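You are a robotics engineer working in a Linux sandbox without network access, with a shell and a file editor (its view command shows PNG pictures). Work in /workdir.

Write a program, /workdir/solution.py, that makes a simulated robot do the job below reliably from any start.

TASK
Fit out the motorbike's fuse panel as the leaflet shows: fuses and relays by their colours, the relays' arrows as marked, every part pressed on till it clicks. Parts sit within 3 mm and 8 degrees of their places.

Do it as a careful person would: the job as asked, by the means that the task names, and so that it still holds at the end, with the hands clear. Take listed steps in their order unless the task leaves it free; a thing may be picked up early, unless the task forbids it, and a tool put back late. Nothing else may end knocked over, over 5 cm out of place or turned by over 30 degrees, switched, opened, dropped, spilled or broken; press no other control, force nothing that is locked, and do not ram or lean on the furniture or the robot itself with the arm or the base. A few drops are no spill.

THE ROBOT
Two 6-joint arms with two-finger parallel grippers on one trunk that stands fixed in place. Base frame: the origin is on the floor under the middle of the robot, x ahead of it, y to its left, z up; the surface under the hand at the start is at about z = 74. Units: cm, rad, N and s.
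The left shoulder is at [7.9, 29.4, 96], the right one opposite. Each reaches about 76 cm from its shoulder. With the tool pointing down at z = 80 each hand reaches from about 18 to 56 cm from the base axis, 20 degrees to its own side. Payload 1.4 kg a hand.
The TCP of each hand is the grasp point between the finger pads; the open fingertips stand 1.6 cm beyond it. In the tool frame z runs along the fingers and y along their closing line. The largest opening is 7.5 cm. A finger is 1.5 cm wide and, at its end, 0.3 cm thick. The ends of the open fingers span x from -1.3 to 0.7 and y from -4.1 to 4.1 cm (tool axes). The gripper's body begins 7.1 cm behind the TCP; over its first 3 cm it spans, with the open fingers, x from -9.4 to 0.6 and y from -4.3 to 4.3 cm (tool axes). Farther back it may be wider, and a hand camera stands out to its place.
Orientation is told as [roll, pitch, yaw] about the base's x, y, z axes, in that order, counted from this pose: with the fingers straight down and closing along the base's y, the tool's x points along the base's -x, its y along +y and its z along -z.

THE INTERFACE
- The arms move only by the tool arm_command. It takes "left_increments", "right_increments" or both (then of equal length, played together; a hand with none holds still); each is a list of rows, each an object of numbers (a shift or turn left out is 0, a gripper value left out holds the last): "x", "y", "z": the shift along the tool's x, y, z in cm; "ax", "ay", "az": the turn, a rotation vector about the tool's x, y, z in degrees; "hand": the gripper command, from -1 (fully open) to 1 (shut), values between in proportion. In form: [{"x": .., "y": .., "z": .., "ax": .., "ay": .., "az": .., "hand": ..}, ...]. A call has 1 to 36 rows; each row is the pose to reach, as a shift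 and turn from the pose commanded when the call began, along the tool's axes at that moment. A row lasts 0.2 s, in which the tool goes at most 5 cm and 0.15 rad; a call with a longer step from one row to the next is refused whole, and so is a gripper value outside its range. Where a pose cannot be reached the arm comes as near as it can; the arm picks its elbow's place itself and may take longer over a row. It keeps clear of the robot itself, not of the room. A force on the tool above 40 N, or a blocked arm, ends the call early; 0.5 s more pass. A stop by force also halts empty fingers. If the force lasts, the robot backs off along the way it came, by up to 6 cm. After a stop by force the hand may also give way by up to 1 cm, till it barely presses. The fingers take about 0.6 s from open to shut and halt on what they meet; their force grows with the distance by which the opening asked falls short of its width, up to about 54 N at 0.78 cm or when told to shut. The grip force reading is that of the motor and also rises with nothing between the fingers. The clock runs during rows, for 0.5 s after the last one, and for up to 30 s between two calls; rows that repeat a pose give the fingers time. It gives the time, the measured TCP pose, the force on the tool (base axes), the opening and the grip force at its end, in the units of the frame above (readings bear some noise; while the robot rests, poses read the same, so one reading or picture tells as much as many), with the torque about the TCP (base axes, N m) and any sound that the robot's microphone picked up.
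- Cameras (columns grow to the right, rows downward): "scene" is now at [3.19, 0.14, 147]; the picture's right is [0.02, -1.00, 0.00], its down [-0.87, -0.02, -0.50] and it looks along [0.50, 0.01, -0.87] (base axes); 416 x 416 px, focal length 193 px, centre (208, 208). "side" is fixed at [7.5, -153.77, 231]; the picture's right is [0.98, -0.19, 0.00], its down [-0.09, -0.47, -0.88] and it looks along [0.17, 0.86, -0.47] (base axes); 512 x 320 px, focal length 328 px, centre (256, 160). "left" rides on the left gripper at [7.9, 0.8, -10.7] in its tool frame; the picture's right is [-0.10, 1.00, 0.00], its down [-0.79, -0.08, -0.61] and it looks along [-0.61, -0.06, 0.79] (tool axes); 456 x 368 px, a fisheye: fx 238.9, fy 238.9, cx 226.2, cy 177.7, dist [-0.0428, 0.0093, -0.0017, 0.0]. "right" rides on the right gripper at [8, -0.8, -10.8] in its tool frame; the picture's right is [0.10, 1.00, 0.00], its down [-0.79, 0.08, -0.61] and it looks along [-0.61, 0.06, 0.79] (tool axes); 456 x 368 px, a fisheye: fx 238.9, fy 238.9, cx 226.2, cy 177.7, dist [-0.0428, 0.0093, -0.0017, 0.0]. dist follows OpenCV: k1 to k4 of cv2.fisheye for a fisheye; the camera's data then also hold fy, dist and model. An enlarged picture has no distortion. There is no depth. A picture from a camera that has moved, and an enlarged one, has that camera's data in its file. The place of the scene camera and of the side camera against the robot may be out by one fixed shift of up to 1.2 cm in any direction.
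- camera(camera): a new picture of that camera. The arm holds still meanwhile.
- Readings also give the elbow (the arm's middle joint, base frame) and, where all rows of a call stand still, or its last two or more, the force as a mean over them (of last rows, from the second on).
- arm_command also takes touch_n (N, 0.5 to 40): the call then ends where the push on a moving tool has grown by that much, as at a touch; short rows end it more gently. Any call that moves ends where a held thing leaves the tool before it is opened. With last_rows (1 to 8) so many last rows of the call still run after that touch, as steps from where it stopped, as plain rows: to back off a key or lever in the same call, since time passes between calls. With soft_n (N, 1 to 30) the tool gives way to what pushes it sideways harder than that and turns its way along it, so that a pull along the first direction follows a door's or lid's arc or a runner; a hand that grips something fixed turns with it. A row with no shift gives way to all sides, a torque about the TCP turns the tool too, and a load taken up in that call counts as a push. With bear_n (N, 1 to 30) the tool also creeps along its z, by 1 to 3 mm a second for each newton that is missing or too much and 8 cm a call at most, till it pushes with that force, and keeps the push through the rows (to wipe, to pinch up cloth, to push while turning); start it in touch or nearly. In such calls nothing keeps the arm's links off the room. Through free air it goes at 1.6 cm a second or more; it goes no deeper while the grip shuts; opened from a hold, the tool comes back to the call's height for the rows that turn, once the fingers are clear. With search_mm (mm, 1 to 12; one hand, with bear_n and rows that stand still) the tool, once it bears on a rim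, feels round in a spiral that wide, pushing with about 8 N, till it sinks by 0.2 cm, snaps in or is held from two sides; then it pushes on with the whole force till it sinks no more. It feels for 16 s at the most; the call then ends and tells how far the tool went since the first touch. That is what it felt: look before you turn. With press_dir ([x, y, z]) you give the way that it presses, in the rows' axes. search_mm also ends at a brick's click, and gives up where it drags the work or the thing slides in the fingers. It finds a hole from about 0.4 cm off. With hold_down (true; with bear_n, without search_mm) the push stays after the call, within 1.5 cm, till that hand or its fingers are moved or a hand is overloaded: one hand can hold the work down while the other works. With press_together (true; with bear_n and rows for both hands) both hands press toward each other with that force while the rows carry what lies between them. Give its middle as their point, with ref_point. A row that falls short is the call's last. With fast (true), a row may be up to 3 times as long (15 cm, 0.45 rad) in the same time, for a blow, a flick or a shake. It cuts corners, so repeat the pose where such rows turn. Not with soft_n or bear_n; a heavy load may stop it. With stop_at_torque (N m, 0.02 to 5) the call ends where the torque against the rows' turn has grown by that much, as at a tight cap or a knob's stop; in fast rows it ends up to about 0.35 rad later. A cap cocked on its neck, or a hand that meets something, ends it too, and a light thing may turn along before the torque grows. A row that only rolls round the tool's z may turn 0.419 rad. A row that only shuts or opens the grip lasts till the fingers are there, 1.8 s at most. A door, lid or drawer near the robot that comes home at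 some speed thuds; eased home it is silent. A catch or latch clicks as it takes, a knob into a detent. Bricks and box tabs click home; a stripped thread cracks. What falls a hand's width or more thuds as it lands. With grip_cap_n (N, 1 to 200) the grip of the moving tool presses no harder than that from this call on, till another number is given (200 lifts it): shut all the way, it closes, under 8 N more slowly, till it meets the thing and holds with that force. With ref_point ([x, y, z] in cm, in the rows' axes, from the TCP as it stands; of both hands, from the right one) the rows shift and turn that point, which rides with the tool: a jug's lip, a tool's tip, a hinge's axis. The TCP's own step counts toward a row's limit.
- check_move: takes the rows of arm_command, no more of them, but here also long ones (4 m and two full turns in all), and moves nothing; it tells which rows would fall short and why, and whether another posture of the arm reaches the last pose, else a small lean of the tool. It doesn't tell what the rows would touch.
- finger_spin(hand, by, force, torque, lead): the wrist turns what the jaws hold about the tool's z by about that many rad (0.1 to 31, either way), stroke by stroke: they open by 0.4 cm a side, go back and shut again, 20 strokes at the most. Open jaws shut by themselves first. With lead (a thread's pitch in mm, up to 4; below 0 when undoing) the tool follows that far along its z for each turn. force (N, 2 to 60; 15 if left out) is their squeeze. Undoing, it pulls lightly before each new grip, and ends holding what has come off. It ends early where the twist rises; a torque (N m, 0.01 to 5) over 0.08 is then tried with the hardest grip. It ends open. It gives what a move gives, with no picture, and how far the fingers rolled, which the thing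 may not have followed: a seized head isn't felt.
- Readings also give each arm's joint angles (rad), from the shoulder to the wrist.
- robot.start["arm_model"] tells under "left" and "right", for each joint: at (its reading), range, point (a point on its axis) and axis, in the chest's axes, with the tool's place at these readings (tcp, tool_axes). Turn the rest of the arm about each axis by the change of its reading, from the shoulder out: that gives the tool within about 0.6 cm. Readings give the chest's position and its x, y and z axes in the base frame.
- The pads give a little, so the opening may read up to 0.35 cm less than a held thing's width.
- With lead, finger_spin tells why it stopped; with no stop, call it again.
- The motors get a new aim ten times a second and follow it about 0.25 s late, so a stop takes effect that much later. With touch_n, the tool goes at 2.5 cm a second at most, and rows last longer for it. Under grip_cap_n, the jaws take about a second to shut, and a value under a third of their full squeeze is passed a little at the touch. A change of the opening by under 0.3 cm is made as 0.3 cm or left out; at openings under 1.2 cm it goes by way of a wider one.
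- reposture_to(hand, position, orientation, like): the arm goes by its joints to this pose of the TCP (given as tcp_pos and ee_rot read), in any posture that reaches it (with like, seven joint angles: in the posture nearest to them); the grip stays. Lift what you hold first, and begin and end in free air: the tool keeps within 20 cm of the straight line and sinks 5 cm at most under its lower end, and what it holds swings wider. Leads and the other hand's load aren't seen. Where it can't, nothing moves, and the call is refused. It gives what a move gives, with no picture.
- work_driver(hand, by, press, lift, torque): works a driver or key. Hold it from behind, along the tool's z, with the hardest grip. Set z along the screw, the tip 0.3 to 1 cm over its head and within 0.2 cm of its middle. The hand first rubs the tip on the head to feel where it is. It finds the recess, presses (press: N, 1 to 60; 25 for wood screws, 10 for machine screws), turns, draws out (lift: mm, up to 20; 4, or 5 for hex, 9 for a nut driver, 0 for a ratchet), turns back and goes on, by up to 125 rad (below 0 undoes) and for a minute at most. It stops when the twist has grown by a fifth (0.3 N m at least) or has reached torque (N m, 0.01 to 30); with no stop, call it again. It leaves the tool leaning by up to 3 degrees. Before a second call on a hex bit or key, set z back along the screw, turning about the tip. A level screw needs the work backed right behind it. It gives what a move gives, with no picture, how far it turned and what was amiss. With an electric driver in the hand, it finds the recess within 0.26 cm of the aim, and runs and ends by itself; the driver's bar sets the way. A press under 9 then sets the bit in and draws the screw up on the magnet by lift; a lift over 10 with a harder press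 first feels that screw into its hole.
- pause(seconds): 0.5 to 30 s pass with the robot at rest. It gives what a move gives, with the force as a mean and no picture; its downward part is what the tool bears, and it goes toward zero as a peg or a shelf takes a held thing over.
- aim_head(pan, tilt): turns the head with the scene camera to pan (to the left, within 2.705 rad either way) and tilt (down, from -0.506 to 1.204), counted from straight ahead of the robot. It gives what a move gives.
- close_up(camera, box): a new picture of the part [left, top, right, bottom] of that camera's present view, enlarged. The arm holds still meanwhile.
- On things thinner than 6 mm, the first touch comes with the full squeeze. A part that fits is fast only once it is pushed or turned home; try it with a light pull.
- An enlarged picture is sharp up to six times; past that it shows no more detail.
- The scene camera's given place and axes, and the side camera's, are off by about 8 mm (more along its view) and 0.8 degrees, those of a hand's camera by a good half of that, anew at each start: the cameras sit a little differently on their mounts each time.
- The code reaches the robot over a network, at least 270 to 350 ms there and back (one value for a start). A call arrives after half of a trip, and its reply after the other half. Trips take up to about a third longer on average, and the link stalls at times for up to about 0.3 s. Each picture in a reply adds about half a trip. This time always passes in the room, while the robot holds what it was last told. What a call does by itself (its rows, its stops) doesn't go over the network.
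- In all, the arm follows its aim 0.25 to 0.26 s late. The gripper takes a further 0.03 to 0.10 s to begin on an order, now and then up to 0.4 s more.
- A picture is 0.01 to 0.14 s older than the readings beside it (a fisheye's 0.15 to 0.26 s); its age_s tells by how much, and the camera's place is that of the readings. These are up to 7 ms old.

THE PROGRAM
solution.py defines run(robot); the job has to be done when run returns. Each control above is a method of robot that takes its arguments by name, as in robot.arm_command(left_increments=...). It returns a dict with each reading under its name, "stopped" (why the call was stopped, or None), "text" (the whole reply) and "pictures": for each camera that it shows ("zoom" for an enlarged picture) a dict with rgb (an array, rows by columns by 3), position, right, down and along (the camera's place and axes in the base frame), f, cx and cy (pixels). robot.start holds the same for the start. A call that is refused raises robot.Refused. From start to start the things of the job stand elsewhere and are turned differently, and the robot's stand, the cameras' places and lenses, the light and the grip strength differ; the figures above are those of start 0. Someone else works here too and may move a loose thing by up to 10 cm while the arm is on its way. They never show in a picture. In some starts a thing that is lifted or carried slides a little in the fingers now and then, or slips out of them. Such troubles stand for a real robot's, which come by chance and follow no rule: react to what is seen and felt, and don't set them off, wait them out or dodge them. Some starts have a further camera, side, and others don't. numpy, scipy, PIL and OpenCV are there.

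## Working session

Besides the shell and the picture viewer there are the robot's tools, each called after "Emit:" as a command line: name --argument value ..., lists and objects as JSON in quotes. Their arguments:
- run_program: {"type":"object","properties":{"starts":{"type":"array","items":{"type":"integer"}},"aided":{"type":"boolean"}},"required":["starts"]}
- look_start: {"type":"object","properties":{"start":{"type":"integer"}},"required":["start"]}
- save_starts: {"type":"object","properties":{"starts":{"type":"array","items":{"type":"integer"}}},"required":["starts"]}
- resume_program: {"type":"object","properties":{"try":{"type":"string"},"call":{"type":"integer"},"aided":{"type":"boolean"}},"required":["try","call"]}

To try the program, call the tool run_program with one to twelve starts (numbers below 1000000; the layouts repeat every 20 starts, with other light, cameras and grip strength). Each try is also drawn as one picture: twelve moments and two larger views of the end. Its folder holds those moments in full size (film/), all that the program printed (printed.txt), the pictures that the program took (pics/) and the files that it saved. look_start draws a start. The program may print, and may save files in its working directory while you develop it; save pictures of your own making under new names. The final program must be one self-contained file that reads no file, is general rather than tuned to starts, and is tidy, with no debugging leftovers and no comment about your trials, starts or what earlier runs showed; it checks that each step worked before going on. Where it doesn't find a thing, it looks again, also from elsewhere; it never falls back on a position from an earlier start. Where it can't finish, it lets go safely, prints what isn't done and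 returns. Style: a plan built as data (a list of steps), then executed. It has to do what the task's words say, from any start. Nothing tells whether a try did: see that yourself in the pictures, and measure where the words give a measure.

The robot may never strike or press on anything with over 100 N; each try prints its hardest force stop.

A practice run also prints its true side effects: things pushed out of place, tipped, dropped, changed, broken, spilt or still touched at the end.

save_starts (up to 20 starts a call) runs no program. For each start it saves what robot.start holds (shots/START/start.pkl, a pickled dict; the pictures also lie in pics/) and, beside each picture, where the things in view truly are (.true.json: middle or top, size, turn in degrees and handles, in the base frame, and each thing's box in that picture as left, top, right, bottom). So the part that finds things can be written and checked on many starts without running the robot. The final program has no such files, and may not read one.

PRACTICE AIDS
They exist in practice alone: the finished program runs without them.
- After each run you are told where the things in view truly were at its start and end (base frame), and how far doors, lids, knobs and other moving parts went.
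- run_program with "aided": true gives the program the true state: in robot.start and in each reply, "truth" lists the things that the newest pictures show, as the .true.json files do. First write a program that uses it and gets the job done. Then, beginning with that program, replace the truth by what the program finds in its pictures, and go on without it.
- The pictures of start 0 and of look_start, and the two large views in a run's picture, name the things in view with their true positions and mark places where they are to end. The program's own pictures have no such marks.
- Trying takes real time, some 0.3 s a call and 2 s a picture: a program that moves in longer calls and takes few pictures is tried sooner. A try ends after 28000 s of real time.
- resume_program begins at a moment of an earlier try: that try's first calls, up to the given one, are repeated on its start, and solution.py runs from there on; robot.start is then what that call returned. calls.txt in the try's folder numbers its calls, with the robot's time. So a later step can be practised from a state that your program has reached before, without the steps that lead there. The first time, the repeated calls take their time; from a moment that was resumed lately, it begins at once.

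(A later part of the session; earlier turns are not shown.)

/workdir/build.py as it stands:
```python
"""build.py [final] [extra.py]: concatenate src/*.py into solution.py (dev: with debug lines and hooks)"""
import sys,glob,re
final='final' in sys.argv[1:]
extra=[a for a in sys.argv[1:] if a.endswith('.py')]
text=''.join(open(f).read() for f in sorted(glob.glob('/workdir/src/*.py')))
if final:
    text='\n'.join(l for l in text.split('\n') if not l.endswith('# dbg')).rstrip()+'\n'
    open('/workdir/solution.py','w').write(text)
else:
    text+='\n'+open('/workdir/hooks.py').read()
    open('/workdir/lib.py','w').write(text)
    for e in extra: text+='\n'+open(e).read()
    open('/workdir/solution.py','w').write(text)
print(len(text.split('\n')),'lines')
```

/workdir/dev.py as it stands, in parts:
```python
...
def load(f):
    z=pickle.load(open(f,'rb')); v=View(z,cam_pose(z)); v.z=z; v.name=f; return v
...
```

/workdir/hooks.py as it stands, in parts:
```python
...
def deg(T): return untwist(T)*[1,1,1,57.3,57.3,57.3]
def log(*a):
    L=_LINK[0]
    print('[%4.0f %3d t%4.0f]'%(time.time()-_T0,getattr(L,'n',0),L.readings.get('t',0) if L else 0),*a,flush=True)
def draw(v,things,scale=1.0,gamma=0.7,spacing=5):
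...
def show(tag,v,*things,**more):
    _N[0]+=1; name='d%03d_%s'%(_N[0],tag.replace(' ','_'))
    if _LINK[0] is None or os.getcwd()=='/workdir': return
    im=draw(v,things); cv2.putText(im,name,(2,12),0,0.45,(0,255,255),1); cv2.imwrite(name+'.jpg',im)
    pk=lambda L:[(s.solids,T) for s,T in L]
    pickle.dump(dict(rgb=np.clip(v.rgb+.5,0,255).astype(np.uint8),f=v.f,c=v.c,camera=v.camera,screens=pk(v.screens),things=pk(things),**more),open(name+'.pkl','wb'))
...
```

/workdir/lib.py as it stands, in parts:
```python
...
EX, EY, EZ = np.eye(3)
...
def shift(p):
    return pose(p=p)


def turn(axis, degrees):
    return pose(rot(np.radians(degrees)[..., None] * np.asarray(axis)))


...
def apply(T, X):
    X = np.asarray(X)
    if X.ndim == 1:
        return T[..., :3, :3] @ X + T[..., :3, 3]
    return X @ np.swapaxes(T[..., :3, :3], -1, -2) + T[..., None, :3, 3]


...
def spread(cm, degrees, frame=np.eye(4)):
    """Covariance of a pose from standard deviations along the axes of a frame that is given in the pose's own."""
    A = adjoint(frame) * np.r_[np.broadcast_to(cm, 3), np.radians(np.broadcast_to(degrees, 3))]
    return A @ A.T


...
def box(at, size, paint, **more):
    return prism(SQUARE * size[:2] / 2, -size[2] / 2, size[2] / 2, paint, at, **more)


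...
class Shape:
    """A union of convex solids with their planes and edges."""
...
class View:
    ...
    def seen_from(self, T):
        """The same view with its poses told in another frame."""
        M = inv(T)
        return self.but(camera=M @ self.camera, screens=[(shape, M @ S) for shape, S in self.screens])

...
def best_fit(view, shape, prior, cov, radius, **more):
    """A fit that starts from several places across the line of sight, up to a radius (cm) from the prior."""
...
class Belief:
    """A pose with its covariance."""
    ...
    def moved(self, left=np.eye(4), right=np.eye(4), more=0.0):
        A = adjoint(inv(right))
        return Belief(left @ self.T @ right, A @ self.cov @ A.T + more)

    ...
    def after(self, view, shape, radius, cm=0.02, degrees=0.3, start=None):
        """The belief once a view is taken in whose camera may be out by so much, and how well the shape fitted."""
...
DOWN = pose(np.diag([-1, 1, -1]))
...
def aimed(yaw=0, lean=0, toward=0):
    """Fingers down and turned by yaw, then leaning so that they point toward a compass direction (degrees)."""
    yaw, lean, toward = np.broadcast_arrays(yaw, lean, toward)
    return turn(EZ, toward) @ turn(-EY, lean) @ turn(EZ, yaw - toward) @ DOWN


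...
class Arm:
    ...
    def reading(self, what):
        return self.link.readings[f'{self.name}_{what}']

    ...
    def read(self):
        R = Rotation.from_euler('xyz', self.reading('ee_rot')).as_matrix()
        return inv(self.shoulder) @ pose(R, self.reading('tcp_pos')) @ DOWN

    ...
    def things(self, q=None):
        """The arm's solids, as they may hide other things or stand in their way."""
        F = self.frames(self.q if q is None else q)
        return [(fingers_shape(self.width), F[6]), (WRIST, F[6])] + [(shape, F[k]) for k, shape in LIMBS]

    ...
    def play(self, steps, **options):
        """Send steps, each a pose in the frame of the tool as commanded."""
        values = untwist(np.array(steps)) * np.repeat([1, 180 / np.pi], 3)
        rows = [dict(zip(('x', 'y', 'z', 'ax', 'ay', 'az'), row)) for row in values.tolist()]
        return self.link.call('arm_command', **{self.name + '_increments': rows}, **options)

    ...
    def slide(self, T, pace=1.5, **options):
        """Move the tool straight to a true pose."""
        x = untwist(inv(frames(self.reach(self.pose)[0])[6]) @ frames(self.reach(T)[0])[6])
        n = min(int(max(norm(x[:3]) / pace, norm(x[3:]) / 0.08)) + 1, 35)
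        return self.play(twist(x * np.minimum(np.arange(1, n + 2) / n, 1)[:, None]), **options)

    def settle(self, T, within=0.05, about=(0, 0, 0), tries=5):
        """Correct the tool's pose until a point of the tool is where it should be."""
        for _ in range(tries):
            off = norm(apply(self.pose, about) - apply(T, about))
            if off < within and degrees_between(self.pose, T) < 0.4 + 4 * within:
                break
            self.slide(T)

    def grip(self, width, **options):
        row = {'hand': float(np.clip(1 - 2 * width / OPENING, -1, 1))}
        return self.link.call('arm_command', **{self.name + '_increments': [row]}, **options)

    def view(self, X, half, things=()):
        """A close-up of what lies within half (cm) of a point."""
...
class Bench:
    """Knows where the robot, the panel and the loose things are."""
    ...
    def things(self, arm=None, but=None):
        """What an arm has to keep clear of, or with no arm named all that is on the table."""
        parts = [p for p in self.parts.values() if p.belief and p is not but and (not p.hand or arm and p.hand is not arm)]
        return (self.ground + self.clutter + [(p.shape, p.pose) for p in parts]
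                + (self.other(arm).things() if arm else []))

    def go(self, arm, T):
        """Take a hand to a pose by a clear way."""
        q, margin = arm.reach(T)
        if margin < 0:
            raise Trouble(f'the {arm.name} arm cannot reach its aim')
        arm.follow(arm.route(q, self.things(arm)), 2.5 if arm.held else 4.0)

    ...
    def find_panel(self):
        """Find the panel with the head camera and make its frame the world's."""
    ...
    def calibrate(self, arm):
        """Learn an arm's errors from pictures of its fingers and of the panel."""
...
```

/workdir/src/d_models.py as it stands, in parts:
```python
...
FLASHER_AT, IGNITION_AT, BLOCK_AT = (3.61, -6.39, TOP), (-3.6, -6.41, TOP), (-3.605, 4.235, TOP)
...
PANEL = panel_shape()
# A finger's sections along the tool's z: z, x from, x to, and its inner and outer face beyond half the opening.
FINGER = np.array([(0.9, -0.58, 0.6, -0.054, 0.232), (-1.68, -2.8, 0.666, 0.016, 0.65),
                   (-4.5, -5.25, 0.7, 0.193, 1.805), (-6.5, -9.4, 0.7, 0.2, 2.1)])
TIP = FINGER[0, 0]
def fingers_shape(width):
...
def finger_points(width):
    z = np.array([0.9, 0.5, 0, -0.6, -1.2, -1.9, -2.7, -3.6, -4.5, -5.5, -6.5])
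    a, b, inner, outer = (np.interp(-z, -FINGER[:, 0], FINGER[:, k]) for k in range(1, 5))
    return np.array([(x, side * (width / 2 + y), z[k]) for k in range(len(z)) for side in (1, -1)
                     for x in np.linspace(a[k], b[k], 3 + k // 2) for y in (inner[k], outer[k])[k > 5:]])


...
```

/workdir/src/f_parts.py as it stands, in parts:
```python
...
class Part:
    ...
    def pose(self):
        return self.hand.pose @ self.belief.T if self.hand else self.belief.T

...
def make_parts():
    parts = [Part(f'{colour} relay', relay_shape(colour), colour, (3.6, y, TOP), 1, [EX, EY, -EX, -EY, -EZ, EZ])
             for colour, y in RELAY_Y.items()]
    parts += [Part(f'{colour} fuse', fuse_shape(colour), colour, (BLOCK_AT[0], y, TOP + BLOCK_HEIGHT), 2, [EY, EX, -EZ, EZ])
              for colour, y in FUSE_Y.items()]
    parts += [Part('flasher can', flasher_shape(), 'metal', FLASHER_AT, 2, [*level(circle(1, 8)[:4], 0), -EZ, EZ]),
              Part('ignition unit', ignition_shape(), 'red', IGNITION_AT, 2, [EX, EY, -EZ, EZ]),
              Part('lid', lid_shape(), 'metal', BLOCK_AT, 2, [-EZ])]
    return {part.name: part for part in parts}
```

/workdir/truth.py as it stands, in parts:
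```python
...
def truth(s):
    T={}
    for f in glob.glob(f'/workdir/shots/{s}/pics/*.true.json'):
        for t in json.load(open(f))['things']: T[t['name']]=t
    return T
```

Emit:
run_program --starts '[0,1,6,12]'

```text
start 0: the program ran to its end; ended at 140 s after 68 calls; force stops 0; side effects: none; picture: runs/009_start0/film.png
truly, at the start (base frame, cm): yellow blade fuse middle [31.0, 10.9, 74.3], turned 90.0 degrees; red blade fuse middle [30.7, 29.9, 74.3], turned -55.0 degrees; blue blade fuse middle [39.7, -4.4, 74.3], turned -1.0 degrees; green blade fuse middle [28.9, 3.0, 74.3], turned -67.0 degrees; white relay middle [46.9, 26.0, 75.4], turned -44.0 degrees; blue relay middle [41.2, 25.5, 75.4], turned 138.0 degrees; flasher can middle [61.2, 11.9, 75.5], turned -102.0 degrees; red ignition unit middle [31.6, -8.6, 75.2], turned -152.0 degrees; clear fuse lid middle [34.6, -19.5, 75.2], turned 49.0 degrees; orange blade fuse middle [36.5, 12.0, 76.3], turned -90.0 degrees; fuse stand middle [36.5, 12.0, 75.0], turned -90.0 degrees; relay stand middle [48.9, 19.6, 75.2], turned -108.0 degrees; float chamber lid middle [58.7, 36.2, 77.2], turned -90.0 degrees; flasher stand middle [51.0, -17.5, 75.2], turned -90.0 degrees; brass float middle [65.2, 31.5, 77.8], turned -90.0 degrees; carburettor parts board middle [65.5, 36.5, 77.0], turned -90.0 degrees
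truly, at the end (base frame, cm): yellow blade fuse middle [31.0, 10.9, 74.3], turned 90.0 degrees; red blade fuse middle [30.7, 29.9, 74.3], turned -55.0 degrees; blue blade fuse middle [39.7, -4.4, 74.3], turned -1.0 degrees; green blade fuse middle [28.9, 3.0, 74.3], turned -67.0 degrees; white relay middle [46.9, 26.0, 75.4], turned -44.0 degrees; blue relay middle [41.2, 25.5, 75.4], turned 138.0 degrees; flasher can middle [61.2, 11.9, 75.5], turned -102.0 degrees; red ignition unit middle [31.6, -8.6, 75.2], turned -152.0 degrees; clear fuse lid middle [34.6, -19.5, 75.2], turned 49.0 degrees; flasher stand middle [51.0, -17.5, 75.2], turned -90.0 degrees; orange blade fuse middle [36.5, 12.0, 76.3], turned -90.0 degrees; fuse stand middle [36.5, 12.0, 75.0], turned -90.0 degrees; relay stand middle [48.9, 19.6, 75.2], turned -108.0 degrees; fuse panel leaflet middle [75.3, -0.5, 87.3], turned -90.0 degrees; brass float middle [65.2, 31.5, 77.8], turned -90.0 degrees
ht left [0.87 0.87 0.87] [-1.31 -0.23 -2.35 -1.33  2.    2.03]
[  32  20 t  36] sight left [0.83 0.83 0.84] [-0.11 -0.49  0.26 -0.38 -1.01 -0.33]
[  36  23 t  42] sight left [0.85 0.85 0.85] [ 0.44  0.44 -0.05  1.41  0.18  0.18]
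[  41  26 t  50] sight left [0.8 0.8 0.8] [ 0.34  0.02  0.4   0.8  -0.46  0.17]
[  46  29 t  55] sight left [0.8 0.8 0.8] [ 0.09 -0.08  0.17 -0.27 -0.1  -0.14]
[  50  32 t  61] sight left [0.82 0.82 0.82] [ 0.03 -0.09 -0.02 -1.2  -0.12 -0.05]
[  53  35 t  66] sight left [0.84 0.84 0.84] [-0.12 -0.04 -0.09  0.32  0.31 -0.08]
[  60  38 t  75] sight left [0.76 0.76 0.76] [ 0.12  0.14 -0.02  0.03  0.11  0.28]
[  60  38 t  75] [ 0.91 -0.4   0.62  0.77 -1.75  0.9   0.16 -0.7   1.01 -0.65 -0.29  1.63 -0.    0.05 -0.04  0.32  0.11  0.04  0.23  0.03  0.45 -0.17  0.3   1.01] [0.99 0.99 1.02] [1.01 1.01 0.98]
[[ 0.01 -0.02 -0.02 -0.44 -0.03  0.02]
 [-0.05 -0.12 -0.06 -0.31 -0.27 -0.31]
 [ 0.03  0.07  0.08  0.52  0.01  0.17]
 [-0.05  0.01  0.05  0.24  0.11  0.07]
 [ 0.    0.01  0.03  0.1   0.02  0.02]
 [ 0.06 -0.04  0.01 -0.52 -0.09  0.02]
 [-0.05 -0.04 -0.05  0.2   0.2  -0.1 ]
 [ 0.07  0.1  -0.01  0.    0.05  0.22]]
[  66  42 t  87] fingers right 0.7751802266101232 [-0.11 -0.08  0.69  0.1   0.66  0.09]
[  68  44 t  89] fingers right 0.7248523114351929 [-0.04 -0.08  0.62  0.06  0.81  0.  ]
[  72  47 t  96] sight right [0.8  0.8  0.73] [-2.   -0.47 -1.61  0.22  0.09  2.38]
[  77  50 t 101] sight right [0.81 0.81 0.81] [ 0.35 -0.14 -0.07  0.06 -1.45 -0.63]
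[  81  53 t 108] sight right [0.75 0.75 0.75] [-0.14  0.16  0.12 -1.08  0.72  0.1 ]
[  86  56 t 114] sight right [0.73 0.73 0.73] [0.08 0.03 0.2  0.04 0.04 0.17]
[  90  59 t 120] sight right [0.76 0.76 0.76] [ 0.15 -0.19  0.14  0.1   0.15 -0.24]
[  94  62 t 125] sight right [0.74 0.74 0.74] [-0.1   0.1  -0.02  0.19  0.47  0.34]
[  98  65 t 130] sight right [0.79 0.79 0.79] [-0.16 -0.02 -0.03 -0.67  0.41  0.22]
[ 105  68 t 139] sight right [0.77 0.77 0.77] [ 0.01 -0.01  0.01  0.19  0.37 -0.03]
[ 105  68 t 139] [ 1.74 -0.05  0.26  0.14 -0.99  0.38  0.07 -0.85  0.78  0.1  -0.13  1.82  0.    0.05 -0.1   0.13  0.26  0.    0.23  0.1   0.37  0.1   0.66  1.1 ] [1.   0.99 1.01] [1.01 1.01 0.98]
[[-0.04  0.02 -0.04  0.34  0.03  0.04]
 [ 0.05 -0.07  0.04 -0.12 -0.36 -0.05]
 [-0.04  0.01 -0.   -0.24 -0.1  -0.07]
 [ 0.    0.08  0.   -0.02 -0.07 -0.03]
 [ 0.11 -0.14  0.02  0.02 -0.02 -0.3 ]
 [-0.    0.05 -0.02  0.29  0.08  0.2 ]
 [-0.08  0.01 -0.01 -0.39  0.28  0.22]
 [-0.   -0.    0.    0.14  0.18 -0.05]]

start 1: the program ran to its end; ended at 129 s after 68 calls; force stops 0; side effects: none; picture: runs/009_start1/film.png
truly, at the start (base frame, cm): yellow blade fuse middle [27.3, 40.6, 74.3], turned -26.0 degrees; red blade fuse middle [21.4, 28.6, 74.3], turned -8.0 degrees; blue blade fuse middle [32.6, 24.4, 74.6], turned 172.0 degrees; green blade fuse middle [28.3, 7.1, 74.3], turned 90.0 degrees; white relay middle [49.5, 34.0, 75.4], turned -70.0 degrees; blue relay middle [42.0, 38.5, 75.4], turned 25.0 degrees; flasher can middle [51.8, -3.3, 75.5], turned -108.0 degrees; red ignition unit middle [24.4, -4.6, 75.2], turned 99.0 degrees; clear fuse lid middle [22.6, 8.9, 75.2], turned -73.0 degrees; orange blade fuse middle [26.5, 27.0, 76.3], turned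 -90.0 degrees; flasher stand middle [36.1, -4.3, 75.2], turned -88.0 degrees; fuse stand middle [26.5, 27.0, 75.0], turned -90.0 degrees; relay stand middle [40.9, 33.7, 75.2], turned -88.0 degrees; float chamber lid middle [48.7, 51.2, 77.2], turned -90.0 degrees; brass float middle [55.2, 46.5, 77.8], turned -90.0 degrees; carburettor parts board middle [55.5, 51.5, 77.0], turned -90.0 degrees
truly, at the end (base frame, cm): yellow blade fuse middle [27.3, 40.6, 74.3], turned -26.0 degrees; red blade fuse middle [21.4, 28.6, 74.3], turned -8.0 degrees; blue blade fuse middle [32.6, 24.4, 74.6], turned 172.0 degrees; green blade fuse middle [28.3, 7.1, 74.3], turned 90.0 degrees; white relay middle [49.5, 34.0, 75.4], turned -70.0 degrees; blue relay middle [42.0, 38.5, 75.4], turned 25.0 degrees; flasher can middle [51.8, -3.3, 75.5], turned -108.0 degrees; red ignition unit middle [24.4, -4.6, 75.2], turned 99.0 degrees; clear fuse lid middle [22.6, 8.9, 75.2], turned -73.0 degrees; flasher stand middle [36.1, -4.3, 75.2], turned -88.0 degrees; orange blade fuse middle [26.5, 27.0, 76.3], turned -90.0 degrees; fuse stand middle [26.5, 27.0, 75.0], turned -90.0 degrees; relay stand middle [40.9, 33.7, 75.2], turned -88.0 degrees; fuse panel leaflet middle [69.3, 17.8, 87.3], turned -87.0 degrees; float chamber lid middle [48.7, 51.2, 77.2], turned -90.0 degrees; black carburettor top middle [54.0, 56.5, 77.2], turned -90.0 degrees
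9] sight left [0.83 0.83 0.83] [-0.08  0.25 -0.09  1.91  2.16 -0.61]
[  32  20 t  34] sight left [0.81 0.81 0.81] [-0.4   0.08 -0.97 -0.19  1.33  0.6 ]
[  36  23 t  40] sight left [0.78 0.78 0.78] [ 0.17 -0.27 -0.4   0.35 -0.18 -0.24]
[  42  26 t  48] sight left [0.8 0.8 0.8] [ 0.35  0.94  0.12  0.52 -1.41  0.05]
[  46  29 t  53] sight left [0.78 0.78 0.78] [ 0.12 -0.1  -0.   -0.21 -0.2  -0.03]
[  50  32 t  59] sight left [0.84 0.84 0.84] [0.29 0.03 0.26 0.47 0.16 0.3 ]
[  54  35 t  64] sight left [0.84 0.84 0.84] [ 0.12  0.   -0.01  0.32 -0.53  0.04]
[  58  38 t  70] sight left [0.77 0.77 0.78] [-0.16 -0.2  -0.02  0.21  0.34 -0.33]
[  58  38 t  70] [-0.88  0.24 -0.27  0.19 -1.55  0.67  0.12 -0.47  0.54 -2.38 -1.21  0.23  0.    0.07 -0.04  0.45  0.42 -0.04  0.22 -0.03  0.23 -0.08  0.69  0.16] [1.03 0.98 0.99] [1.02 0.98 1.  ]
[[-0.02 -0.01  0.07  0.11  0.17 -0.21]
 [ 0.01 -0.02 -0.01 -0.25  0.04  0.1 ]
 [-0.05 -0.01  0.02  0.1  -0.14 -0.01]
 [-0.01  0.12 -0.03 -0.01 -0.04  0.06]
 [ 0.1   0.    0.   -0.23 -0.21  0.01]
 [-0.04  0.01  0.03  0.13  0.54  0.11]
 [ 0.1   0.01 -0.04  0.06 -0.32  0.07]
 [-0.07 -0.17  0.    0.11  0.14 -0.25]]
[  65  42 t  81] fingers right 0.8526131019121271 [-0.56 -0.03  0.79 -0.13  0.42  0.32]
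[  66  44 t  83] fingers right 0.7616900815298977 [-0.5  -0.03  0.71 -0.13  0.45  0.25]
[  71  47 t  89] sight right [0.79 0.79 0.79] [ 0.35  0.9   0.45  4.29  0.21 -2.34]
[  75  50 t  94] sight right [0.77 0.77 0.77] [-0.57  0.25  0.05  0.37  0.45 -0.07]
[  78  53 t  98] sight right [0.77 0.77 0.77] [-0.2   0.01 -0.43 -0.4   0.22  0.04]
[  82  56 t 104] sight right [0.8 0.8 0.8] [ 0.06  0.04 -0.02  0.22 -0.95  0.33]
[  86  59 t 109] sight right [0.77 0.77 0.77] [-0.01 -0.03 -0.07 -0.05  0.09 -0.26]
[  93  62 t 118] sight right [0.73 0.73 0.73] [0.47 1.27 0.42 0.21 0.31 0.48]
[  96  65 t 123] sight right [0.73 0.73 0.73] [ 0.11 -0.13  0.03 -0.51  0.71 -0.01]
[ 100  68 t 128] sight right [0.76 0.76 0.76] [ 0.25  0.14 -0.03  0.88 -0.6  -0.18]
[ 100  68 t 128] [ 1.58 -0.06  1.05 -0.76 -1.13  1.23  0.21  2.01 -0.29  2.22 -2.15 -0.55 -0.   -0.05 -0.04  0.47 -0.03 -0.01  0.25 -0.09  0.64 -0.05  0.43 -0.33] [0.98 0.99 1.04] [1.02 0.98 1.  ]
[[ 0.08 -0.02 -0.04 -0.09  0.01 -0.17]
 [ 0.07 -0.06  0.05  0.12  0.02 -0.06]
 [-0.1   0.04 -0.02  0.1   0.1   0.14]
 [-0.11  0.05  0.08 -0.   -0.3   0.25]
 [ 0.02 -0.07 -0.   -0.13  0.11 -0.16]
 [-0.1   0.02 -0.01 -0.08 -0.13  0.12]
 [-0.05 -0.06 -0.   -0.45  0.56  0.  ]
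 [ 0.15  0.09 -0.04  0.51 -0.29 -0.16]]

start 6: the program ran to its end; ended at 134 s after 68 calls; force stops 0; side effects: none; picture: runs/009_start6/film.png
truly, at the start (base frame, cm): yellow blade fuse middle [35.9, 16.5, 74.3], turned -73.0 degrees; red blade fuse middle [35.4, 5.6, 74.3], turned 104.0 degrees; blue blade fuse middle [46.0, 6.8, 74.3], turned -35.0 degrees; green blade fuse middle [47.2, 0.0, 74.9], turned 146.0 degrees; white relay middle [56.2, 18.6, 75.4], turned -177.0 degrees; blue relay middle [52.7, 8.7, 75.8], turned 93.0 degrees; flasher can middle [42.4, -3.9, 75.5], turned 123.0 degrees; red ignition unit middle [65.9, -20.9, 75.2], turned 14.0 degrees; clear fuse lid middle [41.6, -23.2, 75.2], turned -32.0 degrees; orange blade fuse middle [41.5, 7.0, 76.3], turned -90.0 degrees; fuse stand middle [41.5, 7.0, 75.0], turned -90.0 degrees; flasher stand middle [56.2, -24.7, 75.2], turned -87.0 degrees; relay stand middle [56.4, 14.1, 75.2], turned -89.0 degrees
truly, at the end (base frame, cm): yellow blade fuse middle [35.9, 16.5, 74.3], turned -73.0 degrees; red blade fuse middle [35.4, 5.6, 74.3], turned 104.0 degrees; blue blade fuse middle [46.0, 6.8, 74.3], turned -35.0 degrees; green blade fuse middle [47.2, 0.0, 74.9], turned 146.0 degrees; white relay middle [56.2, 18.6, 75.4], turned -177.0 degrees; blue relay middle [52.7, 8.7, 75.8], turned 93.0 degrees; flasher can middle [42.4, -3.9, 75.5], turned 123.0 degrees; red ignition unit middle [65.9, -20.9, 75.2], turned 14.0 degrees; clear fuse lid middle [41.6, -23.2, 75.2], turned -32.0 degrees; orange blade fuse middle [41.5, 7.0, 76.3], turned -90.0 degrees; fuse stand middle [41.5, 7.0, 75.0], turned -90.0 degrees; flasher stand middle [56.2, -24.7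, 75.2], turned -87.0 degrees; relay stand middle [56.4, 14.1, 75.2], turned -89.0 degrees; fuse panel leaflet middle [83.2, -2.2, 87.3], turned -85.0 degrees; brass float middle [70.2, 26.5, 77.8], turned -90.0 degrees; float chamber lid middle [63.7, 31.2, 77.2], turned -90.0 degrees
t [0.81 0.81 0.81] [-0.58  0.04 -1.7   1.36  0.59 -0.57]
[  33  20 t  35] sight left [0.84 0.84 0.84] [ 0.13 -0.17 -0.67  0.56  0.03  0.28]
[  37  23 t  41] sight left [0.76 0.76 0.76] [-0.11 -0.11  0.36  0.37 -0.24  0.34]
[  42  26 t  47] sight left [0.77 0.77 0.77] [ 0.04  0.16 -0.24 -0.02  0.4  -0.09]
[  48  29 t  55] sight left [0.77 0.77 0.77] [-0.01 -0.11  0.37 -0.09 -0.35 -0.44]
[  52  32 t  61] sight left [0.78 0.78 0.78] [ 0.22  0.14 -0.02 -0.2  -0.33  0.08]
[  56  35 t  66] sight left [0.79 0.79 0.79] [0.13 0.03 0.06 0.24 0.13 0.17]
[  60  38 t  71] sight left [0.79 0.79 0.79] [-0.16 -0.13 -0.07 -0.4   0.79 -0.13]
[  60  38 t  71] [-0.    0.37  0.65  0.84 -1.13  0.42  0.07 -1.    1.28 -1.8  -2.59 -0.76 -0.    0.07 -0.07 -0.07  0.2  -0.01  0.11  0.    0.4  -0.02  0.42 -0.48] [1.   0.99 1.01] [1.02 0.98 1.  ]
[[-0.01  0.06 -0.01 -0.34 -0.03  0.05]
 [ 0.04  0.04  0.04  0.11 -0.33  0.02]
 [-0.05 -0.03 -0.02  0.04  0.06 -0.07]
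 [ 0.01 -0.02 -0.    0.09 -0.02  0.  ]
 [-0.11 -0.12  0.04  0.07  0.05 -0.23]
 [ 0.11  0.07 -0.03 -0.16 -0.31  0.04]
 [ 0.1   0.07  0.03  0.19 -0.1   0.2 ]
 [-0.1  -0.08 -0.04 -0.28  0.54 -0.04]]
[  68  42 t  84] fingers right 0.7985875378333429 [ 0.09 -0.26  0.68 -0.38  0.45  0.01]
[  69  44 t  86] fingers right 0.7269595558116149 [ 0.15 -0.26  0.6  -0.43  0.51 -0.01]
[  74  47 t  93] sight right [0.83 0.83 0.83] [-1.2  -0.17 -1.15  1.44  4.01 -4.32]
[  78  50 t  98] sight right [0.77 0.77 0.77] [-0.06  0.08 -0.49  0.51  0.77 -1.29]
[  82  53 t 103] sight right [0.78 0.78 0.78] [ 0.23  0.08 -0.11  0.5   0.18  0.2 ]
[  88  56 t 111] sight right [0.74 0.74 0.74] [-0.21  0.85 -0.2   1.01 -1.18  0.29]
[  93  59 t 117] sight right [0.76 0.76 0.76] [ 0.07 -0.11  0.21 -0.14  0.03  0.15]
[  97  62 t 123] sight right [0.78 0.78 0.78] [ 0.04 -0.14  0.15 -0.72  0.45 -0.08]
[ 101  65 t 128] sight right [0.73 0.73 0.73] [-0.03 -0.08  0.12 -0.17  0.38 -0.05]
[ 105  68 t 133] sight right [0.74 0.74 0.74] [ 0.04  0.16 -0.08  0.12 -0.24  0.01]
[ 105  68 t 133] [-0.68  0.64  0.27  0.82 -0.94  0.1   0.02 -0.33  0.65 -2.47 -1.95 -2.94  0.    0.05 -0.09  0.22 -0.15 -0.    0.18 -0.1   0.39  0.22  0.47 -1.7 ] [1.   0.99 1.01] [1.02 0.98 1.  ]
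[[-0.01 -0.01 -0.05  0.16 -0.11 -0.04]
 [-0.03  0.06  0.01  0.16  0.14  0.17]
 [-0.   -0.04  0.   -0.03  0.06 -0.04]
 [ 0.06  0.09 -0.11  0.05 -0.37 -0.07]
 [ 0.03 -0.03  0.03  0.02  0.02  0.09]
 [ 0.01 -0.05  0.05 -0.18  0.17  0.04]
 [-0.05 -0.08  0.08 -0.11  0.29 -0.04]
 [ 0.01  0.1  -0.05  0.07 -0.17 -0.  ]]

start 12: the program ran to its end; ended at 129 s after 68 calls; force stops 0; side effects: none; picture: runs/009_start12/film.png
truly, at the start (base frame, cm): yellow blade fuse middle [41.9, 29.1, 74.3], turned 33.0 degrees; red blade fuse middle [43.7, 34.1, 74.3], turned -146.0 degrees; blue blade fuse middle [30.3, 16.1, 74.3], turned -67.0 degrees; green blade fuse middle [32.0, 2.1, 74.3], turned 99.0 degrees; white relay middle [52.6, 22.5, 77.4], turned -94.0 degrees; blue relay middle [49.2, 30.4, 75.4], turned -95.0 degrees; flasher can middle [67.1, 4.2, 75.5], turned -156.0 degrees; red ignition unit middle [44.4, -18.3, 75.2], turned -2.0 degrees; clear fuse lid middle [34.1, -13.8, 75.2], turned -177.0 degrees; orange blade fuse middle [36.5, 17.0, 76.3], turned -90.0 degrees; fuse stand middle [36.5, 17.0, 75.0], turned -90.0 degrees; flasher stand middle [51.0, -12.5, 75.2], turned -90.0 degrees; relay stand middle [48.8, 22.8, 75.2], turned -94.0 degrees; float chamber lid middle [58.7, 41.2, 77.2], turned -90.0 degrees; brass float middle [65.2, 36.5, 77.8], turned -90.0 degrees
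truly, at the end (base frame, cm): yellow blade fuse middle [41.9, 29.1, 74.3], turned 33.0 degrees; red blade fuse middle [43.7, 34.1, 74.3], turned -146.0 degrees; blue blade fuse middle [30.3, 16.1, 74.3], turned -67.0 degrees; green blade fuse middle [32.0, 2.1, 74.3], turned 99.0 degrees; white relay middle [52.6, 22.5, 77.4], turned -94.0 degrees; blue relay middle [49.2, 30.4, 75.4], turned -95.0 degrees; flasher can middle [67.1, 4.2, 75.5], turned -156.0 degrees; red ignition unit middle [44.4, -18.3, 75.2], turned -2.0 degrees; clear fuse lid middle [34.1, -13.8, 75.2], turned -177.0 degrees; orange blade fuse middle [36.5, 17.0, 76.3], turned -90.0 degrees; flasher stand middle [51.0, -12.5, 75.2], turned -90.0 degrees; fuse stand middle [36.5, 17.0, 75.0], turned -90.0 degrees; relay stand middle [48.8, 22.8, 75.2], turned -94.0 degrees; fuse panel leaflet middle [78.3, 4.3, 87.3], turned -83.0 degrees; float chamber lid middle [58.7, 41.2, 77.2], turned -90.0 degrees; brass float middle [65.2, 36.5, 77.8], turned -90.0 degrees
left [0.79 0.79 0.79] [-0.26  0.72  0.43 -1.74  3.93  0.93]
[  31  20 t  34] sight left [0.74 0.74 0.74] [-0.46  0.08 -0.77  0.05  0.5  -0.68]
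[  35  23 t  40] sight left [0.76 0.76 0.76] [ 0.2  -0.05 -0.41 -0.21  0.22 -0.08]
[  41  26 t  48] sight left [0.75 0.74 0.75] [ 0.14 -1.1   0.05 -1.2   0.04 -0.5 ]
[  45  29 t  53] sight left [0.8 0.8 0.8] [ 0.04  0.23 -0.04  0.44  0.4   0.25]
[  50  32 t  59] sight left [0.8  0.8  0.79] [ 0.09  0.07  0.03 -0.08 -0.37 -0.3 ]
[  54  35 t  64] sight left [0.76 0.76 0.76] [-0.03 -0.14  0.11  0.16  0.01 -0.06]
[  58  38 t  69] sight left [0.75 0.75 0.75] [ 0.14  0.16 -0.08  0.41 -0.27  0.36]
[  58  38 t  69] [-1.76 -1.5  -0.05 -0.4   0.03  0.11  0.02 -1.26  0.55 -2.43  2.01  0.71  0.    0.06 -0.13  0.23 -0.03  0.01  0.2  -0.01  0.37 -0.22 -0.01  0.45] [0.96 1.   1.05] [0.96 0.99 1.05]
[[ 0.    0.01  0.04  0.03  0.   -0.03]
 [-0.06 -0.01  0.06  0.02 -0.01 -0.03]
 [ 0.01  0.02 -0.   -0.06 -0.06  0.07]
 [-0.01 -0.16 -0.04 -0.23 -0.07 -0.09]
 [ 0.01  0.06 -0.01  0.12  0.37  0.2 ]
 [ 0.02  0.03 -0.04 -0.14 -0.05 -0.21]
 [-0.05 -0.1   0.06 -0.06  0.03 -0.17]
 [ 0.12  0.12 -0.03  0.28 -0.25  0.28]]
[  65  42 t  82] fingers right 0.7604861481881716 [-0.23  0.16  0.39 -0.32  0.29  0.05]
[  67  44 t  84] fingers right 0.6936225484394518 [-0.18  0.16  0.33 -0.35  0.29 -0.02]
[  71  47 t  90] sight right [0.85 0.85 0.86] [ 0.52  1.69  0.21  2.35 -2.94  5.06]
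[  76  50 t  95] sight right [0.8 0.8 0.8] [-0.14  0.08 -0.05 -0.6  -0.01  0.57]
[  79  53 t 100] sight right [0.79 0.79 0.79] [ 0.14 -0.12  0.09 -0.65 -0.35 -0.89]
[  84  56 t 106] sight right [0.8 0.8 0.8] [ 0.62  0.45  0.12  0.   -0.7  -0.16]
[  88  59 t 111] sight right [0.77 0.77 0.76] [ 0.12  0.11  0.05 -0.06 -0.03  0.28]
[  93  62 t 118] sight right [0.77 0.77 0.77] [ 0.37 -0.11  0.39 -0.62 -0.36  0.19]
[  97  65 t 124] sight right [0.78 0.78 0.78] [ 0.13 -0.1   0.16 -0.32  0.54 -0.06]
[ 101  68 t 129] sight right [0.76 0.76 0.76] [-0.01  0.08  0.08  0.11 -0.03  0.05]
[ 102  68 t 129] [ 0.75 -1.21  0.49 -0.86 -0.35  0.49  0.09 -0.56  0.36  1.76 -0.58  3.87  0.    0.03  0.05  0.14  0.07  0.01  0.22  0.12  0.38  0.06  0.24  2.13] [0.96 0.99 1.06] [0.96 0.99 1.05]
[[ 0.   -0.03 -0.04  0.26  0.29 -0.19]
 [-0.05  0.09 -0.1   0.25 -0.09  0.12]
 [ 0.01 -0.06 -0.01 -0.05  0.09 -0.02]
 [ 0.04 -0.04  0.04 -0.09 -0.22 -0.08]
 [-0.04  0.17 -0.    0.05 -0.25  0.11]
 [ 0.01 -0.   -0.02 -0.12 -0.03  0.11]
 [ 0.05 -0.09  0.1  -0.18  0.35 -0.07]
 [-0.01  0.04  0.04  0.07 -0.02  0.04]]
```

```bash
cd /workdir && python3 - <<'EOF'
import re
p='src/d_models.py'; s=open(p).read()
s=s.replace("""FINGER = np.array([(0.9, -0.58, 0.6, -0.054, 0.232), (-1.68, -2.8, 0.666, 0.016, 0.65),
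                   (-4.5, -5.25, 0.7, 0.193, 1.805), (-6.5, -9.4, 0.7, 0.2, 2.1)])""",
"""FINGER = np.array([(1.3, -0.48, 0.7, -0.054, 0.232), (-1.28, -2.7, 0.766, 0.016, 0.65),
                   (-4.1, -5.15, 0.8, 0.193, 1.805), (-6.3, -9.3, 0.8, 0.2, 2.1)])""")
s=s.replace("z = np.array([0.9, 0.5, 0, -0.6, -1.2, -1.9, -2.7, -3.6, -4.5, -5.5, -6.5])","z = TIP - np.array([0, 0.4, 0.9, 1.5, 2.1, 2.8, 3.6, 4.5, 5.4, 6.5, 7.6])")
open(p,'w').write(s)
p='src/f_parts.py'; s=open(p).read()
s=s.replace("'red', IGNITION_AT, 2","'red', IGNITION_AT + 1.25 * EZ, 2")
open(p,'w').write(s)
p='hooks.py'; s=open(p).read()
s=s.replace("""    print('[%4.0f %3d t%4.0f]'%(time.time()-_T0,getattr(L,'n',0),L.readings.get('t',0) if L else 0),*a,flush=True)""",
"""    a=[round(float(x),2) if isinstance(x,(float,np.floating)) else x for x in a]
    print('[%4.0f %3d t%4.0f]'%(time.time()-_T0,getattr(L,'n',0),L.readings.get('t',0) if L else 0),*a,flush=True,file=sys.stdout if os.getcwd()=='/workdir' else open('log.txt','a'))""")
s+='''
def _pack(o):
    import io
    class P(pickle.Pickler):
        def persistent_id(s,x):
            if _LINK[0] is not None and x is _LINK[0].robot: return 'robot'
            if isinstance(x,type) and x.__name__ in('Shape','Arm','Link','Bench','Part','Belief','View','Job','Grasps','Fitter') : return x.__name__
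    f=io.BytesIO(); P(f).dump(o); return f.getvalue()
def checkpoint(o,tag):
    if os.getcwd()=='/workdir': return
    open('ck_%03d_%s.pkl'%(_LINK[0].n,tag.replace(' ','_')),'wb').write(_pack(o)); log('checkpoint',tag)
def restore(path,robot=None):
    class U(pickle.Unpickler):
        def persistent_load(s,x): return robot if x=='robot' else globals()[x]
    o=U(open(path,'rb')).load(); _LINK[0]=o.link
    return o
def true_parts(b,s):
    sys.path.insert(0,'/workdir'); from truth import truth
    T=truth(s%20); P=np.array([*np.array(T['fuse stand']['centre'][:2])+(14.5,-10),74])
    return {k:dict(t,at=np.array(t['centre'])-P) for k,t in T.items()}
def start_number(): return int(re.search(r'start(\\d+)',os.getcwd()).group(1))
'''
open(p,'w').write(s)
EOF
cat > x_phys.py <<'EOF'
def state(a): return (deg(a.pose@inv(DOWN)),np.array(a.reading('contact_force')),np.array(a.reading('wrist_torque')),a.width,a.reading('gripper_force'))
def look(b,a,p,radius):
    v=a.view(p.middle,p.shape.span+radius+.5,b.things(a,p)[2:])
    p.belief,f=p.belief.moved(more=spread(.15,.7)).after(v,p.shape,radius); log('look',p.name,f.score,deg(p.belief.T)); show('look',v,(p.shape,f.T))
def inspect(b,a):
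    p=a.held; v=a.view(p.middle,p.shape.span+1).seen_from(a.pose)
    p.belief,f=p.belief.after(v,p.shape,.5); log('inspect',f.score,deg(inv(p.belief.T)@inv(DOWN))); show('inspect',v,(p.shape,f.T),(fingers_shape(a.width),np.eye(4)))
def local(b,a,X):
    v=a.view(X,8,[(a.held.shape,a.held.pose)] if a.held else [])
    f=best_fit(v,PANEL,np.eye(4),spread(.3,1),.4,spacing=9); log('local',f.score,deg(f.T),apply(f.T,X)-X); show('local',v,(PANEL,f.T)); return f.T
def fetch(b,a,p,T,G,w,entry):
    p.belief=Belief(T,spread((.5,.5,.2),(2,2,5)))
    a.grip(w+1.2); b.go(a,shift(6*EZ)@p.pose@G); look(b,a,p,1.0)
    a.slide(shift(3*EZ)@p.pose@G); a.settle(shift(3*EZ)@p.pose@G,.1); look(b,a,p,.4)
    T=p.pose@G; a.slide(T); log('down',deg(inv(T)@a.pose)); a.settle(T); log('settled',deg(inv(T)@a.pose))
    a.grip(0); log('shut',*state(a)); p.hand=a; a.held=p; p.belief=Belief(inv(G),spread((.25,.03,.25),(1.5,6,1.5),G))
    a.slide(shift(4*EZ)@a.pose); log('up',*state(a)); inspect(b,a)
    for k in range(1):
        T=p.seat@inv(p.belief.T); b.go(a,shift((entry+2)*EZ)@T); a.settle(shift((entry+.5)*EZ)@T,.15)
        inspect(b,a); L=local(b,a,p.seat[:3,3]); T=L@p.seat@inv(p.belief.T)
        for j in range(4): a.settle(shift((entry+.3)*EZ)@T,.03,p.belief.T[:3,3],1); log('hover',deg(inv(L@p.seat)@p.pose))
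    b.L=L; checkpoint(b,p.name)
def run(robot):
    b=Bench(robot); b.find_panel(); s=start_number(); t=true_parts(b,s)
    b.clutter=[(Shape([box((0,0,0),(4,44,70),'hidden')]),shift((20,0,0))@turn(EY,28)),(Shape([box((14.5,50,4),(22,50,8),'hidden')]),np.eye(4))]
    a=b.arms[0]; b.calibrate(a); checkpoint(b,'cal')
    # touch the table with shut fingers
    a.grip(0.6); T=shift((-14,22 if s!=13 else 19,TIP+1))@aimed(0); T=shift((-19,-1,TIP+1))@aimed(-30) if s==12 else shift((-19,15,TIP+1))@aimed(0)
    b.go(a,shift(3*EZ)@T); a.slide(T); a.settle(T)
    for k in range(10): a.play([shift(.2*EZ)]); log('touch',apply(a.pose,TIP*EZ),*state(a)[1:3])
    show('touch',a.view(apply(a.pose,TIP*EZ),3),(fingers_shape(a.width),a.pose))
    a.play([shift(-3*EZ),shift(-6*EZ)])
    if s==12:
        p=b.parts['white relay']; T=shift(t['white relay']['at']+[0,0,-.94])@turn(EZ,-4); G=shift((0,0,1.6+TIP))@aimed(0); fetch(b,a,p,T,G,2.8,1.25)
    if s==19:
        p=b.parts['blue fuse']; T=shift(t['blue blade fuse']['at']+[0,0,-.3]); G=shift((0,0,.55+TIP))@aimed(0); fetch(b,a,p,T,G,.5,.65)
    err=lambda:deg(inv(b.L@p.seat)@p.pose)
    for k in range(12):
        r=a.play([shift(.3*EZ)]); log('push',err(),*state(a)[1:])
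    for k in range(6):
        r=a.play([shift(.6*EZ)]); log('push',err(),*state(a)[1:])
    inspect(b,a); local(b,a,p.seat[:3,3])
EOF
python3 build.py x_phys.py
```

```text
1058 lines
```

Emit:
run_program --starts '[12,19]'

```text
start 12: the program crashed; ended at 96 s after 57 calls; force stops 0; side effects: none; picture: runs/010_start12/film.png
truly, at the start (base frame, cm): yellow blade fuse middle [41.9, 29.1, 74.3], turned 33.0 degrees; red blade fuse middle [43.7, 34.1, 74.3], turned -146.0 degrees; blue blade fuse middle [30.3, 16.1, 74.3], turned -67.0 degrees; green blade fuse middle [32.0, 2.1, 74.3], turned 99.0 degrees; white relay middle [52.6, 22.5, 77.4], turned -94.0 degrees; blue relay middle [49.2, 30.4, 75.4], turned -95.0 degrees; flasher can middle [67.1, 4.2, 75.5], turned -156.0 degrees; red ignition unit middle [44.4, -18.3, 75.2], turned -2.0 degrees; clear fuse lid middle [34.1, -13.8, 75.2], turned -177.0 degrees; orange blade fuse middle [36.5, 17.0, 76.3], turned -90.0 degrees; fuse stand middle [36.5, 17.0, 75.0], turned -90.0 degrees; flasher stand middle [51.0, -12.5, 75.2], turned -90.0 degrees; relay stand middle [48.8, 22.8, 75.2], turned -94.0 degrees; float chamber lid middle [58.7, 41.2, 77.2], turned -90.0 degrees; brass float middle [65.2, 36.5, 77.8], turned -90.0 degrees
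truly, at the end (base frame, cm): yellow blade fuse middle [41.9, 29.1, 74.3], turned 33.0 degrees; red blade fuse middle [43.7, 34.1, 74.3], turned -146.0 degrees; blue blade fuse middle [30.3, 16.1, 74.3], turned -67.0 degrees; green blade fuse middle [32.0, 2.1, 74.3], turned 99.0 degrees; white relay middle [52.6, 22.5, 77.4], turned -94.0 degrees; blue relay middle [49.2, 30.4, 75.4], turned -95.0 degrees; flasher can middle [67.1, 4.2, 75.5], turned -156.0 degrees; red ignition unit middle [44.4, -18.3, 75.2], turned -2.0 degrees; clear fuse lid middle [34.1, -13.8, 75.2], turned -177.0 degrees; orange blade fuse middle [36.5, 17.0, 76.3], turned -90.0 degrees; fuse stand middle [36.5, 17.0, 75.0], turned -90.0 degrees; relay stand middle [48.8, 22.8, 75.2], turned -94.0 degrees; flasher stand middle [51.0, -12.5, 75.2], turned -90.0 degrees
Traceback (most recent call last):
  File "solution.py", line 1049, in run
    p=b.parts['white relay']; T=shift(t['white relay']['at']+[0,0,-.94])@turn(EZ,-4); G=shift((0,0,1.6+TIP))@aimed(0); fetch(b,a,p,T,G,2.8,1.25)
                                                                                                                       ~~~~~^^^^^^^^^^^^^^^^^^^^
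  File "solution.py", line 1028, in fetch
    a.grip(w+1.2); b.go(a,shift(6*EZ)@p.pose@G); look(b,a,p,1.0)
                   ~~~~^^^^^^^^^^^^^^^^^^^^^^^^
  File "solution.py", line 850, in go
    raise Trouble(f'the {arm.name} arm cannot reach its aim')
<run_path>.Trouble: the left arm cannot reach its aim

start 19: the program crashed; ended at 111 s after 68 calls; force stops 0; side effects: none; picture: runs/010_start19/film.png
truly, at the start (base frame, cm): yellow blade fuse middle [42.1, 21.0, 74.3], turned 7.0 degrees; red blade fuse middle [36.6, 21.6, 74.3], turned 9.0 degrees; blue blade fuse middle [41.5, 3.6, 76.3], turned -90.0 degrees; green blade fuse middle [32.5, 7.6, 74.3], turned 135.0 degrees; white relay middle [60.6, 17.7, 75.4], turned -8.0 degrees; blue relay middle [49.1, 22.3, 75.4], turned 51.0 degrees; flasher can middle [62.6, -28.6, 75.5], turned 141.0 degrees; red ignition unit middle [44.5, -25.2, 75.2], turned 48.0 degrees; clear fuse lid middle [40.1, -14.4, 75.2], turned -17.0 degrees; orange blade fuse middle [41.5, 7.0, 76.3], turned -90.0 degrees; fuse stand middle [41.5, 7.0, 75.0], turned -90.0 degrees; relay stand middle [54.2, 14.1, 75.2], turned -100.0 degrees; flasher stand middle [56.0, -22.5, 75.2], turned -90.0 degrees; float chamber lid middle [63.7, 31.2, 77.2], turned -90.0 degrees
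truly, at the end (base frame, cm): yellow blade fuse middle [42.1, 21.0, 74.3], turned 7.0 degrees; red blade fuse middle [36.6, 21.6, 74.3], turned 9.0 degrees; blue blade fuse middle [41.5, 3.6, 76.3], turned -90.0 degrees; green blade fuse middle [32.5, 7.6, 74.3], turned 135.0 degrees; white relay middle [60.6, 17.7, 75.4], turned -8.0 degrees; blue relay middle [49.1, 22.3, 75.4], turned 51.0 degrees; flasher can middle [62.6, -28.6, 75.5], turned 141.0 degrees; red ignition unit middle [44.5, -25.2, 75.2], turned 48.0 degrees; clear fuse lid middle [40.1, -14.4, 75.2], turned -17.0 degrees; orange blade fuse middle [41.5, 7.0, 76.3], turned -90.0 degrees; fuse stand middle [41.5, 7.0, 75.0], turned -90.0 degrees; relay stand middle [54.2, 14.1, 75.2], turned -100.0 degrees; flasher stand middle [56.0, -22.5, 75.2], turned -90.0 degrees; float chamber lid middle [63.7, 31.2, 77.2], turned -90.0 degrees; brass float middle [70.2, 26.5, 77.8], turned -90.0 degrees; fuse panel leaflet middle [81.3, -4.9, 87.3], turned -80.0 degrees
Traceback (most recent call last):
  File "solution.py", line 1051, in run
    p=b.parts['blue fuse']; T=shift(t['blue blade fuse']['at']+[0,0,-.3]); G=shift((0,0,.55+TIP))@aimed(0); fetch(b,a,p,T,G,.5,.65)
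                                                                                                            ~~~~~^^^^^^^^^^^^^^^^^^
  File "solution.py", line 1034, in fetch
    T=p.seat@inv(p.belief.T); b.go(a,shift((entry+2)*EZ)@T); a.settle(shift((entry+.5)*EZ)@T,.15)
                              ~~~~^^^^^^^^^^^^^^^^^^^^^^^^^
  File "solution.py", line 850, in go
    raise Trouble(f'the {arm.name} arm cannot reach its aim')
<run_path>.Trouble: the left arm cannot reach its aim
```

```bash
cd /workdir && for s in 12 19; do grep -v sight runs/010_start$s/log.txt | cut -c1-190; done
```

```text
[   5   4 t   9] TEXT camera taken
[  12   7 t   9] panel 0.71 [50.64  4.6  74.67 -0.66 -0.11  0.05]
[  17  10 t  20] fingers left 0.78 [ 0.14 -0.05 -0.43 -0.17  0.91 -0.11]
[  19  12 t  22] fingers left 0.75 [ 0.19 -0.05 -0.49 -0.16  0.82 -0.05]
[  57  36 t  69] checkpoint cal
[  65  45 t  84] touch [-19.    -1.07   0.9 ] [-2.1  1.9  0.4] [0.   0.   0.02]
[  66  46 t  85] touch [-18.98  -1.05   0.75] [0.6 0.7 0.9] [0.04 0.03 0.01]
[  66  47 t  86] touch [-18.99  -1.04   0.58] [-0.7  0.3  1.1] [0.01 0.05 0.03]
[  67  48 t  87] touch [-19.07  -1.07   0.44] [0.5 1.  0.8] [0.   0.02 0.01]
[  67  49 t  88] touch [-19.07  -1.07   0.18] [0.1 1.9 4.5] [-0.04  0.    0.03]
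[  68  50 t  89] touch [-19.08  -1.06   0.16] [-0.7  0.9  6.4] [-0.06 -0.01  0.  ]
[  69  51 t  90] touch [-19.09  -1.04   0.14] [ 0.2  0.1 10.3] [-0.03  0.04  0.03]
[  69  52 t  91] touch [-19.12  -1.03   0.11] [ 0.3  1.2 12.8] [-0.09 -0.05  0.07]
[  70  53 t  92] touch [-19.13  -1.02   0.09] [ 0.4  0.2 14.9] [-0.07  0.   -0.02]
[  71  54 t  93] touch [-19.15  -0.98   0.03] [ 2.1 -2.6 19.8] [-0.05  0.    0.  ]
[   5   4 t   9] TEXT camera taken
[  13   7 t   9] panel 0.69 [55.23 -4.5  74.67 -0.    0.45 -0.25]
[  18  10 t  21] fingers left 0.77 [-0.37  0.35  0.42 -0.11  0.59 -0.48]
[  19  12 t  23] fingers left 0.8 [-0.31  0.36  0.36 -0.1   0.72 -0.49]
[  56  36 t  69] checkpoint cal
[  64  45 t  85] touch [-18.97  14.86   0.95] [-0.3  1.3  0.6] [ 0.05 -0.03 -0.02]
[  65  46 t  86] touch [-18.94  14.9    0.75] [-2.9  1.3  1.4] [ 0.06 -0.02 -0.02]
[  66  47 t  87] touch [-18.88  14.9    0.51] [-2.4  1.8  1.8] [0.   0.03 0.04]
[  66  48 t  88] touch [-18.84  14.9    0.45] [ 0.1 -0.4  1.2] [0.03 0.01 0.01]
[  67  49 t  89] touch [-18.9   14.87   0.4 ] [-0.6 -0.7  3.6] [ 0.07 -0.01  0.  ]
[  68  50 t  90] touch [-19.    14.86   0.29] [-1.   0.7  8.3] [ 0.13 -0.12  0.01]
[  70  51 t  92] touch [-19.02  14.88   0.24] [-2.6  0.   9.1] [ 0.11 -0.17  0.  ]
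[  71  52 t  92] touch [-19.14  14.85   0.13] [-2.9  1.1 11.7] [ 0.13 -0.17  0.01]
[  72  53 t  94] touch [-19.21  14.87  -0.01] [-0.7  0.6 12.4] [ 0.15 -0.18  0.01]
[  73  54 t  95] touch [-19.32  14.86  -0.1 ] [-0.9  0.9 15.4] [ 0.16 -0.24  0.01]
[  78  59 t 100] look blue fuse 0.0 [-14.5   6.6   2.    0.    0.    0. ]
[  80  62 t 103] look blue fuse 0.0 [-14.55   6.42   2.    -0.03   0.     0.18]
[  81  63 t 105] down [-0.14  0.04  0.07 -0.1  -0.08  0.07]
[  82  65 t 108] settled [-0.02 -0.04  0.    0.12 -0.09 -0.05]
[  83  66 t 109] shut [-14.56   6.47   3.83  -0.14  -0.03   0.35] [ 3.1 -2.2 -1.2] [0.01 0.02 0.03] 0.0 39.0
[  84  67 t 111] up [-14.7    6.47   7.55  -0.31  -0.16   0.23] [-0.2  1.3 -0.9] [ 0.   -0.03  0.03] 0.0 38.3
[  85  68 t 111] inspect 0.0 [-0.01  0.    1.84  0.07  0.13 -0.02]
```

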